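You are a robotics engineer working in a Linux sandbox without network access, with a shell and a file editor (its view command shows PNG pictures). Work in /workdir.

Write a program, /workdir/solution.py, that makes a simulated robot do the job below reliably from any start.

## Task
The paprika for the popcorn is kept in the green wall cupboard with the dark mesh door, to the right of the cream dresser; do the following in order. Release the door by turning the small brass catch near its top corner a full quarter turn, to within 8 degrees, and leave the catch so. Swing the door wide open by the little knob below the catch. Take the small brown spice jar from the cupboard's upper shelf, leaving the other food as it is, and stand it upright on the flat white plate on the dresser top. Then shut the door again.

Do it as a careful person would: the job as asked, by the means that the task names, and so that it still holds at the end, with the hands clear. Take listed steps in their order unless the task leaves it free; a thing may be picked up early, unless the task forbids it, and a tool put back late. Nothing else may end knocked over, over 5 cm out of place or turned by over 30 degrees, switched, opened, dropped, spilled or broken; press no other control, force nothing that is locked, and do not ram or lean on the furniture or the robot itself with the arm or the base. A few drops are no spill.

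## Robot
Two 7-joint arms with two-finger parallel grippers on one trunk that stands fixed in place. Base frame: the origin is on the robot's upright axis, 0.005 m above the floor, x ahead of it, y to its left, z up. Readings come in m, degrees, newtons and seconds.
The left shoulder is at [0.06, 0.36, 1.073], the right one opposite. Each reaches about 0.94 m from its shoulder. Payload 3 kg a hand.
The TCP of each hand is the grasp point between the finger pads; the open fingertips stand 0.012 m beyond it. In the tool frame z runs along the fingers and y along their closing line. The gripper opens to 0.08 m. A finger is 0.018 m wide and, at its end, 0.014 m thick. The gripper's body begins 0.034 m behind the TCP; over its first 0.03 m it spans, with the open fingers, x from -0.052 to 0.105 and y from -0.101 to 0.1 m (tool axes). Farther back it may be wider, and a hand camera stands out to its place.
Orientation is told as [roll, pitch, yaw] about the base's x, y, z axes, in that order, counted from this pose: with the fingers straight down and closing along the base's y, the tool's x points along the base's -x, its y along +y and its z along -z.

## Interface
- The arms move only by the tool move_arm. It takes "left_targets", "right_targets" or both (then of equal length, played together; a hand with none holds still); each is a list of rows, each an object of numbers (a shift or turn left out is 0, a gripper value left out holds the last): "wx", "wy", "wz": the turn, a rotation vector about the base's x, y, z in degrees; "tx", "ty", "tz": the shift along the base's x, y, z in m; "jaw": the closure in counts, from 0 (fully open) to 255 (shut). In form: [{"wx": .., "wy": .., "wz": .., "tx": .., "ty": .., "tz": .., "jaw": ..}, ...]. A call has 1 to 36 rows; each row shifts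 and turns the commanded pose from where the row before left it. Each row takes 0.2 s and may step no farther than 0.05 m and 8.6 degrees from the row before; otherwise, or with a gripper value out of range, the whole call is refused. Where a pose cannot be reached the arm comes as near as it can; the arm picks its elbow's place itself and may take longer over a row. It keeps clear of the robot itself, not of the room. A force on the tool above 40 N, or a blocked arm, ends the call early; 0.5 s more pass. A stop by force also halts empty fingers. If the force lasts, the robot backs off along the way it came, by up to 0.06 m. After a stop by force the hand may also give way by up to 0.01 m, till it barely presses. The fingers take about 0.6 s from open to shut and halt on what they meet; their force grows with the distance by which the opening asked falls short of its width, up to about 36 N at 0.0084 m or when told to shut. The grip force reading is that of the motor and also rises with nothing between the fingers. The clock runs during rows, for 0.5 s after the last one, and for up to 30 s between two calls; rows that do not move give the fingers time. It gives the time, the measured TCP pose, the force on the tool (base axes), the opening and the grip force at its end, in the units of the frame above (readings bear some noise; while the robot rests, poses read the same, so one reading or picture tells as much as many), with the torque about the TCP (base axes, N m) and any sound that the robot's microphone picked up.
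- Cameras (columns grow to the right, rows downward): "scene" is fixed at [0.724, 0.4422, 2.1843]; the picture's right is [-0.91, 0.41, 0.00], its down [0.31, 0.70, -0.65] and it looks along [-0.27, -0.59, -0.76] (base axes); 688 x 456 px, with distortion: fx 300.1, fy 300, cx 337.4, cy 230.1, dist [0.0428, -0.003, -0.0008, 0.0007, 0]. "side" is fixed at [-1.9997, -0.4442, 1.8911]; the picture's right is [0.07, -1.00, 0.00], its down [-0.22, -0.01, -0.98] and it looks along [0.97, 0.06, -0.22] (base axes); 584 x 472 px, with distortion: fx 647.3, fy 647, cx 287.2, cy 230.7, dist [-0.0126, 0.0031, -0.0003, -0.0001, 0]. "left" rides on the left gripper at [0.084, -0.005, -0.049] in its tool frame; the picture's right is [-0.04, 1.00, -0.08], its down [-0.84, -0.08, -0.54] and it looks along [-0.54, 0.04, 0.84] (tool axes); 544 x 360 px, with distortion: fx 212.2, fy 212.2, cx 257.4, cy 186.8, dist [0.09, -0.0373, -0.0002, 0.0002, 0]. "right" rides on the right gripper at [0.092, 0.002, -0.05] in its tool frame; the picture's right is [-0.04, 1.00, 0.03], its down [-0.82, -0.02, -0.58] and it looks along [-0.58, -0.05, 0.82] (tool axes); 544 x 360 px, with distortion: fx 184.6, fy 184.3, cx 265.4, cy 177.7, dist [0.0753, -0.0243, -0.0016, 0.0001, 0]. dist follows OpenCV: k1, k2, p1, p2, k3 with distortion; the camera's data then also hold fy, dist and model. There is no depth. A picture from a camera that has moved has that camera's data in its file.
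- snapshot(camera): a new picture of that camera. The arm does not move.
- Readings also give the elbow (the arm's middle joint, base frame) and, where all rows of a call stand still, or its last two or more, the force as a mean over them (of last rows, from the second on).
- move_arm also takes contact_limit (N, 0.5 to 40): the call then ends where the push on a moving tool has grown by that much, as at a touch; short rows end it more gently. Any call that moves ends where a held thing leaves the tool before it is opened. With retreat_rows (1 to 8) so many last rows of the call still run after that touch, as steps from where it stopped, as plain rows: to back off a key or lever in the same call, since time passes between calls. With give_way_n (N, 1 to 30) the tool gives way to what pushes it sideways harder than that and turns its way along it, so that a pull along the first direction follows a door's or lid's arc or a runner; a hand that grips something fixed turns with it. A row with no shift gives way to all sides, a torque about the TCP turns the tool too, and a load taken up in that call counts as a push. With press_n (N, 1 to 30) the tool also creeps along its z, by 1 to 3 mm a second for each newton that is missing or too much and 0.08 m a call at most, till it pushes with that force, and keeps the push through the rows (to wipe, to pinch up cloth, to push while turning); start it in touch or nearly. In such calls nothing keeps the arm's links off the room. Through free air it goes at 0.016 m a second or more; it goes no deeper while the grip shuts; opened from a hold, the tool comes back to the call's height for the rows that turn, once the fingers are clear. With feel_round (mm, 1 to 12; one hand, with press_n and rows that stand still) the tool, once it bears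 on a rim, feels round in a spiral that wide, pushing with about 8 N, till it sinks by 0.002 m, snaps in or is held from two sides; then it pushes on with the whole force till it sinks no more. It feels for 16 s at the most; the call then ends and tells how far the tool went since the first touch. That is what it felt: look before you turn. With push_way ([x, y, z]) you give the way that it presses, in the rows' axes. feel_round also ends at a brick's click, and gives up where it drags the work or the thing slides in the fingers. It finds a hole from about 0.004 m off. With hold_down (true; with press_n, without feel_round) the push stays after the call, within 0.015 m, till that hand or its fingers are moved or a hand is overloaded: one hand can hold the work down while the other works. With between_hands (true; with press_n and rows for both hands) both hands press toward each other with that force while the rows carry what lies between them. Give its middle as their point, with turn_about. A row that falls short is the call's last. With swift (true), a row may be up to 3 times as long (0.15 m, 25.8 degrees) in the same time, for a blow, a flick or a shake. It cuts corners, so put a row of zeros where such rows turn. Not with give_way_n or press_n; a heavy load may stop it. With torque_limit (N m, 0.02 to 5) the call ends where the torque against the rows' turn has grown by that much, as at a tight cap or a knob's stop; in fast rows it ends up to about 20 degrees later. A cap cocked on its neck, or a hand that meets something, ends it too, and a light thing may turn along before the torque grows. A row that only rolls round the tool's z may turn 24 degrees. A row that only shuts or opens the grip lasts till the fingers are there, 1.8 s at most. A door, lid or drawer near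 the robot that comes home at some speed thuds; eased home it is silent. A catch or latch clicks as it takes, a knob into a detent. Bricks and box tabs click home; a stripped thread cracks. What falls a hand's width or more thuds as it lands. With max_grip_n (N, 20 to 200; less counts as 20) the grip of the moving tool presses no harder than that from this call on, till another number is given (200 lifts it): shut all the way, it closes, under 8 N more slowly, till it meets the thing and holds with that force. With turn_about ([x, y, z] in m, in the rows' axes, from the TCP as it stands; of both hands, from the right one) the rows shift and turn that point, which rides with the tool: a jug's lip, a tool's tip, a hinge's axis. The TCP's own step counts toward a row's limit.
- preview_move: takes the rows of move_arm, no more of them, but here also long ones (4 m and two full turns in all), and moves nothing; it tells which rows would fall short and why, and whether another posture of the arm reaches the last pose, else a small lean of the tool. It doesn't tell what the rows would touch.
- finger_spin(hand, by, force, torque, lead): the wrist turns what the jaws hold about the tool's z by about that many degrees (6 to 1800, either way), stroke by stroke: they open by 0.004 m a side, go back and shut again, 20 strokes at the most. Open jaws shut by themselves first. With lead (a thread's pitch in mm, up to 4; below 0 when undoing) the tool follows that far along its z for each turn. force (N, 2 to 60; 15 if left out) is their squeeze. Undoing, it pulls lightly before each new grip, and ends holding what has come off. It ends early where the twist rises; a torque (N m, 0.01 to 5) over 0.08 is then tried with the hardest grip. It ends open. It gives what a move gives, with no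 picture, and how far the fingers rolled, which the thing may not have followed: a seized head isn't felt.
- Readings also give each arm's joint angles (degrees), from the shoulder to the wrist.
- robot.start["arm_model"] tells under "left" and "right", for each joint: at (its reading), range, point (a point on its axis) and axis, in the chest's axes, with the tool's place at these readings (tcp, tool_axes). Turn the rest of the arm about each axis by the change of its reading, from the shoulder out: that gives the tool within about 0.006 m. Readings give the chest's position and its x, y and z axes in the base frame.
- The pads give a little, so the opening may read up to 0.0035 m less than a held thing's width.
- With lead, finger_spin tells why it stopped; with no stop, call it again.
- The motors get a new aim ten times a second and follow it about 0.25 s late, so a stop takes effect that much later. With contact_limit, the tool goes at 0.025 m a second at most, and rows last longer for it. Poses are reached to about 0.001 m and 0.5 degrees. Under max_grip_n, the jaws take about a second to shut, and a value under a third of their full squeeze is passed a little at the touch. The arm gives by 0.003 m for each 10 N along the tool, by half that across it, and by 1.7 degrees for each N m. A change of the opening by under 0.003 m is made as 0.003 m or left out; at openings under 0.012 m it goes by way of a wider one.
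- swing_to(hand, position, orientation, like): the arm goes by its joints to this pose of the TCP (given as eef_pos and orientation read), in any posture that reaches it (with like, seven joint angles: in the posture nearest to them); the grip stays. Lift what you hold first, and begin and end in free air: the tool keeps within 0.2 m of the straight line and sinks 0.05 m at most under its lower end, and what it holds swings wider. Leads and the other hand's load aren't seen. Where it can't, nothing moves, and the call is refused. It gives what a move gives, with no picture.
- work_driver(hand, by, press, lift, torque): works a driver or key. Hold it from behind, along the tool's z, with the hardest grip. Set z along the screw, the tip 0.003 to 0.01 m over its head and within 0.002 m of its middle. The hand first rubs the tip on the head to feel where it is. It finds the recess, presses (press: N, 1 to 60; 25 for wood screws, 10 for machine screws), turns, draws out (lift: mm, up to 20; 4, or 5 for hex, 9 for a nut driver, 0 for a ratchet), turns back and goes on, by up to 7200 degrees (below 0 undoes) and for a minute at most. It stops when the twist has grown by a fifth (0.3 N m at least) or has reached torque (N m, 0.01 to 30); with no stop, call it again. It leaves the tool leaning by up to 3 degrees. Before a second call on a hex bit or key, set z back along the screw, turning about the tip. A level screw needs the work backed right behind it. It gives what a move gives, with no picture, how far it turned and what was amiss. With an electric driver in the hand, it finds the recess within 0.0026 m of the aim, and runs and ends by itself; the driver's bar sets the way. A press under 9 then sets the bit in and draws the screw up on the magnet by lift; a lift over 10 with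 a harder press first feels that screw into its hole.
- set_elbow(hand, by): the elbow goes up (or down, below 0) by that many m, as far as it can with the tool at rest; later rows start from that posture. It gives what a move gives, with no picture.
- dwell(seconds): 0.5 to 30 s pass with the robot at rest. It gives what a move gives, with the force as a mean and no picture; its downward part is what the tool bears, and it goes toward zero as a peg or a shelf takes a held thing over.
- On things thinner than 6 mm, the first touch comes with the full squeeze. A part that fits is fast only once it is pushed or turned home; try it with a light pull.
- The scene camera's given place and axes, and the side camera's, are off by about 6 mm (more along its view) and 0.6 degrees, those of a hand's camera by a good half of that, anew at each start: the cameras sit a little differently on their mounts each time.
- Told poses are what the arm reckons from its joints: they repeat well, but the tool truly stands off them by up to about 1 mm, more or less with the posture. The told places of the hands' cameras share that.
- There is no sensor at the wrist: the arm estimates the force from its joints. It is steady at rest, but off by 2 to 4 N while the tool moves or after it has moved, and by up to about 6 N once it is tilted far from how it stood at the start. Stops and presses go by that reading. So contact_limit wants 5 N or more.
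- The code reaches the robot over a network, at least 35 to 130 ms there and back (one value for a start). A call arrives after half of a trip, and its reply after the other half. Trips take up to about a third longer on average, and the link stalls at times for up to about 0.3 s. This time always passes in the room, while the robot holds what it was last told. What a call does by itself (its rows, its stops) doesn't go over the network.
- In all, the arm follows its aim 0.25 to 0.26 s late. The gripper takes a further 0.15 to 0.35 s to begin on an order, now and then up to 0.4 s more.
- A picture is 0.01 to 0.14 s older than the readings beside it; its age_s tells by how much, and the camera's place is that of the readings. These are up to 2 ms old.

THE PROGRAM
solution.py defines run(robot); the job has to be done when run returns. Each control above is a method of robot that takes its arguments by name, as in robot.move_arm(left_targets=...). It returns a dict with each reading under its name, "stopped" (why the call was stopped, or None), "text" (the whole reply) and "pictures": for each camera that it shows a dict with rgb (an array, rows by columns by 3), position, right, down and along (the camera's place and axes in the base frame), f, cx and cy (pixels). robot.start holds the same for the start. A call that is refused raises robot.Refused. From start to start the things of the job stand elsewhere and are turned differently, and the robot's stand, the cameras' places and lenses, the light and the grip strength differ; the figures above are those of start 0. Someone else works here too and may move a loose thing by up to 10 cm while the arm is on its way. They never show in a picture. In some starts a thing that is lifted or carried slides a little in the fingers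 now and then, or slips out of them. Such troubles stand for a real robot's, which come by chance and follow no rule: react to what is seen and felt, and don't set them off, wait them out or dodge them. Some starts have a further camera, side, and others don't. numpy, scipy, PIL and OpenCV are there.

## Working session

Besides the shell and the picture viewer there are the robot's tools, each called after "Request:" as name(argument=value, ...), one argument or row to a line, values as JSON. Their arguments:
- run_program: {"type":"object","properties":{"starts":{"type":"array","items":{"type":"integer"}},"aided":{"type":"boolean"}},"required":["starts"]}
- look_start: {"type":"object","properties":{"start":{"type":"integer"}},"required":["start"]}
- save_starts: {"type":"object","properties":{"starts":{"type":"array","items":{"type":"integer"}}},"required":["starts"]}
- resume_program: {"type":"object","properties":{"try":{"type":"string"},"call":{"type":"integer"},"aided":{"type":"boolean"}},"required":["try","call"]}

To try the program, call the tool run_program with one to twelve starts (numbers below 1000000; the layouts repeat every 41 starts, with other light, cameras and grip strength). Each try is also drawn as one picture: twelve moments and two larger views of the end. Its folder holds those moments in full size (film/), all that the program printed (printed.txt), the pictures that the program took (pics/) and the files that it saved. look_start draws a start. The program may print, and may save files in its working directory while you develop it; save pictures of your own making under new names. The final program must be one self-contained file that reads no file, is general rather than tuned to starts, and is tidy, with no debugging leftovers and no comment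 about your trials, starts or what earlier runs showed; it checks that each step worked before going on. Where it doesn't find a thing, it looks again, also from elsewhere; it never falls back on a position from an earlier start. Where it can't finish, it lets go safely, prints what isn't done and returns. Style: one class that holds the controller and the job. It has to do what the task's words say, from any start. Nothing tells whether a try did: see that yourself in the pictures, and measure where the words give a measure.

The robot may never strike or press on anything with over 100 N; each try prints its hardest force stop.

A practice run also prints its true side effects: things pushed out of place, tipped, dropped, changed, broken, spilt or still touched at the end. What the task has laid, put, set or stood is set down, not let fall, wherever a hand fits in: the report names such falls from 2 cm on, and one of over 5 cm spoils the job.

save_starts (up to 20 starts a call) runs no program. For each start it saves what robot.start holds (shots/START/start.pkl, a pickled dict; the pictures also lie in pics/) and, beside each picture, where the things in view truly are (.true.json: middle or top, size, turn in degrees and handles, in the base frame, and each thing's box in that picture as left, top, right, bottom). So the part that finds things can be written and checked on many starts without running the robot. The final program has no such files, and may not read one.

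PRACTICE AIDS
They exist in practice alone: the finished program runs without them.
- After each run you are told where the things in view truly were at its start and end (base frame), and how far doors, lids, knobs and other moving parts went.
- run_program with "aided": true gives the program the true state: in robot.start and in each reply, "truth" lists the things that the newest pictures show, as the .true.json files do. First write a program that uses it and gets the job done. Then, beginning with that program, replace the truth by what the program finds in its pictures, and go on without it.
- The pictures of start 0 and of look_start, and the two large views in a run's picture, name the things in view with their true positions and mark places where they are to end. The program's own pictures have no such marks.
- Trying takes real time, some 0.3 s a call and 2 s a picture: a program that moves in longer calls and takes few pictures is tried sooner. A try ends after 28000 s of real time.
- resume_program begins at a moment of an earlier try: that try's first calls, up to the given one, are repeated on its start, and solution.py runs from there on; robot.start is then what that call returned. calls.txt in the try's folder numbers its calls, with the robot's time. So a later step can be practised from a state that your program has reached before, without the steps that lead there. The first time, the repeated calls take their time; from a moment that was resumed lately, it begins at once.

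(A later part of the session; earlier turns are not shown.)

Request:
run_program(
  starts=[5,8,42],
  aided=true,
)

```text
start 5: the program crashed; ended at 21 s after 9 calls; force stops 0; side effects: none; picture: runs/016_start5/film.png
truly, at the start (base frame, m): meat safe catch middle [0.693, -0.77, 1.491], turned to -0.0 degrees (shut 0.0, open 90.0); meat safe door middle [0.499, -0.804, 1.41], turned to 0.0 degrees (shut 0.0, open 105.0); spice jar middle [0.472, -0.929, 1.46], turned 107.0 degrees; enamel plate middle [0.634, 0.036, 0.861], turned -85.0 degrees; grater crank middle [0.656, 0.488, 0.938], turned to 0.0 degrees (shut 0.0, open 360.0); lard pot middle [0.906, 0.549, 1.428], turned -86.0 degrees; lard pot lid middle [0.906, 0.549, 1.444], turned -86.0 degrees; sunflower oil bottle middle [0.934, 0.426, 1.547], turned -86.0 degrees; sandwich press lid middle [-0.027, -0.822, 0.934], turned to -0.0 degrees (shut 0.0, open 100.0)
truly, at the end (base frame, m): meat safe catch middle [0.693, -0.77, 1.491], turned to -0.0 degrees (shut 0.0, open 90.0); meat safe door middle [0.499, -0.804, 1.41], turned to 0.0 degrees (shut 0.0, open 105.0); spice jar middle [0.472, -0.929, 1.46], turned 107.0 degrees; enamel plate middle [0.634, 0.036, 0.861], turned -85.0 degrees; dry salami middle [0.613, -0.873, 1.44], turned 157.0 degrees; dry salami middle [0.607, -0.961, 1.44], turned 175.0 degrees; ham sandwich middle [0.62, -0.912, 1.224]; dry salami middle [0.602, -1.042, 1.44], turned 169.0 degrees; grater crank middle [0.656, 0.488, 0.938], turned to 0.0 degrees (shut 0.0, open 360.0); lard pot middle [0.906, 0.549, 1.428], turned -86.0 degrees; lard pot lid middle [0.906, 0.549, 1.444], turned -86.0 degrees; calendar weekday dial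 middle [1.095, -0.836, 1.466], turned to 229.8 degrees (shut 0.0, open 270.0); sunflower oil bottle middle [0.934, 0.426, 1.547], turned -86.0 degrees; cheese wheel middle [0.455, -0.991, 1.245], turned -133.0 degrees
truly, parts that move: meat safe catch turns from 0 (shut) to 90 (open) degrees: -0 at the start, -0 to -0 on the way, -0 at the end; meat safe door turns from 0 (shut) to 105 (open) degrees: 0 at the start, 0 to 0 on the way, 0 at the end; grater crank turns from 0 (shut) to 360 (open) degrees: 0 at the start, 0 to 0 on the way, 0 at the end; sandwich press lid turns from 0 (shut) to 100 (open) degrees: -0 at the start, -0 to -0 on the way, -0 at the end; napkin ring drawer slides from 0 (shut) to 122 (open) mm: 0 at the start, 0 to 0 on the way, 0 at the end; tea ball drawer slides from 0 (shut) to 122 (open) mm: 0 at the start, 0 to 0 on the way, 0 at the end; egg cup drawer slides from 0 (shut) to 122 (open) mm: 0 at the start, 0 to 0 on the way, 0 at the end; cake candle drawer slides from 0 (shut) to 122 (open) mm: 0 at the start, 0 to 0 on the way, 0 at the end
  1 move_ [6] t1.8 p[0.2505,-0.5295,1.3061] q[-57,-50,8,126,6,104,-51] F[-1.2,-0.4,0.4] T[0.13,-0.15,0.11] g0.0801 [-0.0, 0.0]
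  2 move_ [22] t6.9 p[0.4571,-0.4191,1.3835] q[-54,-47,56,133,-77,83,-74] F[-1.2,3.5,-1.9] T[0.16,0.08,0.13] g0.0801 [-0.0, 0.0]
spot_door 0.97
fit_cupboard 0.99 [ 0.3033 -0.8021  1.1946] [-0.0001 -0.0002  0.0001 -0.2763 -0.1586  0.8901]
  4 move_ [6] t10.0 p[0.4271,-0.5615,1.4911] q[-33,-46,10,129,-75,42,-100] F[-0.5,3.2,-0.1] T[0.04,0.06,-0.16] g0.0801 [-0.0, 0.0]
fit_cupboard 0.99 [ 0.305  -0.8062  1.1938] [-0.9714  0.0145  3.4871 -0.7311 -1.9239  0.4663]
  6 move_ [3,200] t11.9 p[0.4267,-0.5618,1.491] q[-33,-46,10,129,-75,42,-100] F[-0.2,3.1,0.3] T[0.03,0.09,-0.14] g0.0304 [-0.0, 0.0]
find_way 1.0
  7 move_ [24] t18.5 p[0.6813,-0.5437,1.5171] q[-41,3,41,85,-102,72,-43] F[-0.1,2.9,-1.5] T[0.05,-0.01,-0.16] g0.0304 [-0.0, 0.0]
  8 move_ [11] t21.3 p[0.692,-0.7064,1.4943] q[-42,23,40,62,-104,80,-9] F[-1.5,2.4,-1.1] T[0.07,0.04,0.19] g0.0304 [-0.0, 0.0]
fit_cupboard 0.98 [ 0.3013 -0.8063  1.1933] [ 2.7297  0.8162  2.9642 -1.0384 -1.491   0.7536]
catch_angle [-3.    0.87]
Traceback (most recent call last):
  File "solution.py", line 1413, in run
    Dev(Spy(robot)).run();print('cpu',time.process_time());print(' '*2500)
    ~~~~~~~~~~~~~~~~~~~^^
  File "solution.py", line 1363, in run
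    if all(self.attempt(*step) for step in opening):
       ~~~^^^^^^^^^^^^^^^^^^^^^^^^^^^^^^^^^^^^^^^^^
  File "solution.py", line 1363, in <genexpr>
    if all(self.attempt(*step) for step in opening):
           ~~~~~~~~~~~~^^^^^^^
  File "solution.py", line 1354, in attempt
    step()
    ~~~~^^
  File "solution.py", line 973, in release_door
    angle = self.turn_catch(angle)
  File "solution.py", line 1012, in turn_catch
    if abs(seen - angle) > 10 or seen >= CATCH_DONE:
                                         ^^^^^^^^^^
NameError: name 'CATCH_DONE' is not defined. Did you mean: 'CATCH_BOX'?

start 8: the program crashed; ended at 33 s after 12 calls; force stops 0; side effects: none; picture: runs/016_start8/film.png
truly, at the start (base frame, m): meat safe catch middle [0.723, -0.709, 1.509], turned to -0.0 degrees (shut 0.0, open 90.0); meat safe door middle [0.529, -0.74, 1.429], turned to 0.0 degrees (shut 0.0, open 105.0); spice jar middle [0.42, -0.846, 1.477], turned 78.0 degrees; enamel plate middle [0.684, 0.118, 0.879], turned -88.0 degrees; sandwich press lid middle [0.002, -0.753, 0.952], turned to -0.0 degrees (shut 0.0, open 100.0); grater crank middle [0.698, 0.55, 0.957], turned to 0.0 degrees (shut 0.0, open 360.0); cheese wheel middle [0.487, -0.939, 1.264], turned -175.0 degrees; left shutter middle [0.043, -0.892, 1.659], turned to 159.1 degrees (shut 0.0, open 170.0)
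truly, at the end (base frame, m): meat safe catch middle [0.723, -0.709, 1.509], turned to -0.0 degrees (shut 0.0, open 90.0); meat safe door middle [0.529, -0.74, 1.429], turned to 0.0 degrees (shut 0.0, open 105.0); spice jar middle [0.42, -0.846, 1.477], turned 78.0 degrees; enamel plate middle [0.684, 0.118, 0.879], turned -88.0 degrees; dry salami middle [0.599, -0.804, 1.458], turned -147.0 degrees; dry salami middle [0.57, -0.911, 1.458], turned -143.0 degrees; ham sandwich middle [0.649, -0.85, 1.242]; dry salami middle [0.621, -0.971, 1.458], turned -159.0 degrees; grater crank middle [0.698, 0.55, 0.957], turned to 0.0 degrees (shut 0.0, open 360.0); calendar weekday dial middle [1.125, -0.779, 1.484], turned to 238.2 degrees (shut 0.0, open 270.0); cheese wheel middle [0.487, -0.939, 1.264], turned -175.0 degrees
truly, parts that move: meat safe catch turns from 0 (shut) to 90 (open) degrees: -0 at the start, -0 to -0 on the way, -0 at the end; meat safe door turns from 0 (shut) to 105 (open) degrees: 0 at the start, 0 to 0 on the way, 0 at the end; sandwich press lid turns from 0 (shut) to 100 (open) degrees: -0 at the start, -0 to -0 on the way, -0 at the end; grater crank turns from 0 (shut) to 360 (open) degrees: 0 at the start, 0 to 0 on the way, 0 at the end; left shutter turns from 0 (shut) to 170 (open) degrees: 159.1 at the start, 159.1 to 159.1 on the way, 159.1 at the end; popcorn maker switch turns from -30 (shut) to 30 (open) degrees: -30 at the start, -30 to -30 on the way, -30 at the end; dial scale pan slides from 0 (shut) to 30 (open) mm: 0 at the start, 0 to 0 on the way, 0 at the end; tea ball drawer slides from 0 (shut) to 122 (open) mm: 0 at the start, 0 to 0 on the way, 0 at the end
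54] q[-61,-51,10,125,7,105,-53] F[-0.2,0.8,-0.2] T[-0.23,-0.13,0.03] g0.08 [-0.0, 0.0]
  2 move_ [24] t7.2 p[0.4536,-0.4298,1.3826] q[-55,-52,55,138,-82,76,-77] F[-0.9,4,2.7] T[-0.11,0.27,0.63] g0.08 [-0.0, 0.0]
spot_door 0.96
fit_cupboard 0.99 [ 0.3352 -0.7475  1.2089] [-0.0002 -0.0003  0.0002 -1.1406  0.3643 -2.0584]
  4 move_ [6] t10.3 p[0.4606,-0.5169,1.5011] q[-38,-45,17,127,-78,40,-99] F[0.9,2.8,0.9] T[-0.46,0.15,0.15] g0.08 [-0.0, 0.0]
fit_cupboard 0.99 [ 0.3342 -0.7409  1.209 ] [ 1.1486  0.6006 -6.41   -1.8068  0.5513 -2.7013]
  6 move_ [3,200] t12.3 p[0.4601,-0.517,1.5011] q[-38,-45,18,127,-78,40,-99] F[-1.3,1.6,0.8] T[-0.49,0.23,0.46] g0.0298 [-0.0, 0.0]
find_way 2.2
  7 move_ [24] t19.9 p[0.593,-0.0636,1.1578] q[-12,5,42,103,-3,66,-78] F[1,-0.4,-0.4] T[-0.14,0.01,-0.12] g0.0298 [-0.0, 0.0]
  8 move_ [24] t25.4 p[0.525,0.056,1.5457] q[-26,42,85,82,102,80,-73] F[2.6,3.1,1.5] T[-0.93,-0.18,0.22] g0.0298 [-0.0, 0.0]
  9 move_ [21] t30.2 p[0.7122,-0.6268,1.5243] q[-35,82,138,64,146,99,-48] F[-0.7,3.2,2.6] T[-0.34,0.33,0.55] g0.0298 [-0.0, 0.0]
  10 set_e [-0.010675423551068205] t31.2 p[0.7127,-0.6273,1.5245] q[-32,84,142,63,141,97,-50] F[0.2,2.8,1.3] T[-0.42,0.29,0.44] g0.0298 [-0.0, 0.0]
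  11 move_ [1] t32.8 p[0.7187,-0.6439,1.507] q[-32,85,143,63,142,97,-50] F[1.6,1.9,0.4] T[-0.37,0.36,0.12] g0.0298 [-0.0, 0.0]
fit_cupboard 0.98 [ 0.3331 -0.7411  1.2083] [ 2.0916  1.3677 -6.2248 -1.6963  0.9564 -2.5954]
catch_angle [0.   0.89]
Traceback (most recent call last):
  File "solution.py", line 1413, in run
    Dev(Spy(robot)).run();print('cpu',time.process_time());print(' '*2500)
    ~~~~~~~~~~~~~~~~~~~^^
  File "solution.py", line 1363, in run
    if all(self.attempt(*step) for step in opening):
       ~~~^^^^^^^^^^^^^^^^^^^^^^^^^^^^^^^^^^^^^^^^^
  File "solution.py", line 1363, in <genexpr>
    if all(self.attempt(*step) for step in opening):
           ~~~~~~~~~~~~^^^^^^^
  File "solution.py", line 1354, in attempt
    step()
    ~~~~^^
  File "solution.py", line 973, in release_door
    angle = self.turn_catch(angle)
  File "solution.py", line 1012, in turn_catch
    if abs(seen - angle) > 10 or seen >= CATCH_DONE:
                                         ^^^^^^^^^^
NameError: name 'CATCH_DONE' is not defined. Did you mean: 'CATCH_BOX'?

start 42: the program crashed; ended at 48 s after 12 calls; force stops 0; side effects: none; picture: runs/016_start42/film.png
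truly, at the start (base frame, m): meat safe catch middle [0.75, -0.761, 1.508], turned to -0.0 degrees (shut 0.0, open 90.0); meat safe door middle [0.557, -0.798, 1.428], turned to 0.0 degrees (shut 0.0, open 105.0); spice jar middle [0.446, -0.844, 1.477], turned -140.0 degrees; enamel plate middle [0.698, 0.116, 0.878], turned 5.0 degrees; cheese wheel middle [0.498, -0.979, 1.261], turned 171.0 degrees; grater crank middle [0.685, 0.497, 0.956], turned to 0.0 degrees (shut 0.0, open 360.0); sandwich press lid middle [0.032, -0.828, 0.951], turned to -0.0 degrees (shut 0.0, open 100.0); left shutter middle [0.089, -0.99, 1.658], turned to 166.0 degrees (shut 0.0, open 170.0); sandwich press plug middle [-0.022, -1.129, 1.148], turned -175.0 degrees
truly, at the end (base frame, m): meat safe catch middle [0.75, -0.761, 1.508], turned to -0.0 degrees (shut 0.0, open 90.0); meat safe door middle [0.557, -0.798, 1.428], turned to 0.0 degrees (shut 0.0, open 105.0); spice jar middle [0.446, -0.844, 1.477], turned -140.0 degrees; enamel plate middle [0.698, 0.116, 0.878], turned 5.0 degrees; dry salami middle [0.661, -0.859, 1.456], turned 158.0 degrees; dry salami middle [0.642, -0.954, 1.456], turned -177.0 degrees; ham sandwich middle [0.681, -0.904, 1.241]; dry salami middle [0.674, -1.03, 1.456], turned -168.0 degrees; grater crank middle [0.685, 0.497, 0.956], turned to 0.0 degrees (shut 0.0, open 360.0); cheese wheel middle [0.498, -0.979, 1.261], turned 171.0 degrees; calendar weekday dial middle [1.154, -0.818, 1.483], turned to 59.3 degrees (shut 0.0, open 270.0)
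truly, parts that move: meat safe catch turns from 0 (shut) to 90 (open) degrees: -0 at the start, -0 to -0 on the way, -0 at the end; meat safe door turns from 0 (shut) to 105 (open) degrees: 0 at the start, 0 to 0 on the way, 0 at the end; grater crank turns from 0 (shut) to 360 (open) degrees: 0 at the start, 0 to 0 on the way, 0 at the end; sandwich press lid turns from 0 (shut) to 100 (open) degrees: -0 at the start, -0 to -0 on the way, -0 at the end; left shutter turns from 0 (shut) to 170 (open) degrees: 166 at the start, 166 to 166 on the way, 166 at the end; mould drawer slides from 0 (shut) to 122 (open) mm: 0 at the start, 0 to 0 on the way, 0 at the end; tea ball drawer slides from 0 (shut) to 122 (open) mm: 0 at the start, 0 to 0 on the way, 0 at the end; napkin ring drawer slides from 0 (shut) to 122 (open) mm: 0 at the start, 0 to 0 on the way, 0 at the end
2,1.3059] q[-56,-50,7,126,5,104,-50] F[0.2,-0.6,-0.7] T[-0.03,-0.07,-0.03] g0.08 [-0.0, 0.0]
  2 move_ [23] t7.5 p[0.4548,-0.4262,1.3837] q[-50,-48,52,138,-84,78,-74] F[-2.1,-0.8,-8.9] T[-1.19,0.31,0.06] g0.08 [-0.0, 0.0]
spot_door 0.98
fit_cupboard 1.00 [ 0.3656 -0.8082  1.2068] [-0.0004 -0.0004 -0.0001 -1.662  -0.1186  0.6489]
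  4 move_ [7] t11.8 p[0.4827,-0.5715,1.5012] q[-37,-38,11,123,-83,33,-93] F[-2.2,0.9,-7.1] T[-0.91,-0.16,0.05] g0.08 [-0.0, 0.0]
fit_cupboard 0.99 [ 0.3622 -0.8052  1.2087] [ 2.8649 -1.6171 -3.3631 -2.0949  0.8941  0.7074]
  6 move_ [3,200] t14.7 p[0.4825,-0.5722,1.5012] q[-37,-38,11,123,-84,32,-93] F[-2.4,1.3,-7.7] T[-0.95,-0.21,0.1] g0.0301 [-0.0, 0.0]
find_way 3.0
  7 move_ [36] t28.2 p[0.6944,-0.1178,1.35] q[-6,-4,24,106,-54,16,-68] F[-0.1,0,-3.8] T[-0.09,-0.46,-0.17] g0.0301 [-0.0, 0.0]
  8 move_ [2] t29.5 p[0.6872,-0.0921,1.4221] q[-5,-3,25,99,-56,15,-64] F[-1.4,0.3,-2.3] T[-0.15,-0.23,-0.21] g0.0301 [-0.0, 0.0]
  9 move_ [24] t35.0 p[0.4235,-0.0672,1.8155] q[-6,-12,26,64,-84,0,-30] F[0,-1.1,-6.5] T[0,-0.14,-0.12] g0.0301 [-0.0, 0.0]
  10 move_ [24] t40.5 p[0.4918,-0.3758,1.8171] q[30,-18,-30,76,-56,-4,-50] F[0.2,0.1,-5.9] T[-0.34,-0.33,-0.07] g0.0301 [-0.0, 0.0]
  11 move_ [32] t47.6 p[0.7295,-0.7,1.4973] q[26,27,-70,72,-79,25,5] F[-1.6,0.9,-8.5] T[-0.97,-0.1,-0.09] g0.0301 [-0.0, 0.0]
fit_cupboard 0.99 [ 0.3625 -0.8053  1.2071] [ 2.6749 -0.6899 -2.8559 -2.7213  0.4474 -0.0502]
catch_angle [-2.    0.92]
Traceback (most recent call last):
  File "solution.py", line 1413, in run
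    Dev(Spy(robot)).run();print('cpu',time.process_time());print(' '*2500)
    ~~~~~~~~~~~~~~~~~~~^^
  File "solution.py", line 1363, in run
    if all(self.attempt(*step) for step in opening):
       ~~~^^^^^^^^^^^^^^^^^^^^^^^^^^^^^^^^^^^^^^^^^
  File "solution.py", line 1363, in <genexpr>
    if all(self.attempt(*step) for step in opening):
           ~~~~~~~~~~~~^^^^^^^
  File "solution.py", line 1354, in attempt
    step()
    ~~~~^^
  File "solution.py", line 973, in release_door
    angle = self.turn_catch(angle)
  File "solution.py", line 1012, in turn_catch
    if abs(seen - angle) > 10 or seen >= CATCH_DONE:
                                         ^^^^^^^^^^
NameError: name 'CATCH_DONE' is not defined. Did you mean: 'CATCH_BOX'?
```

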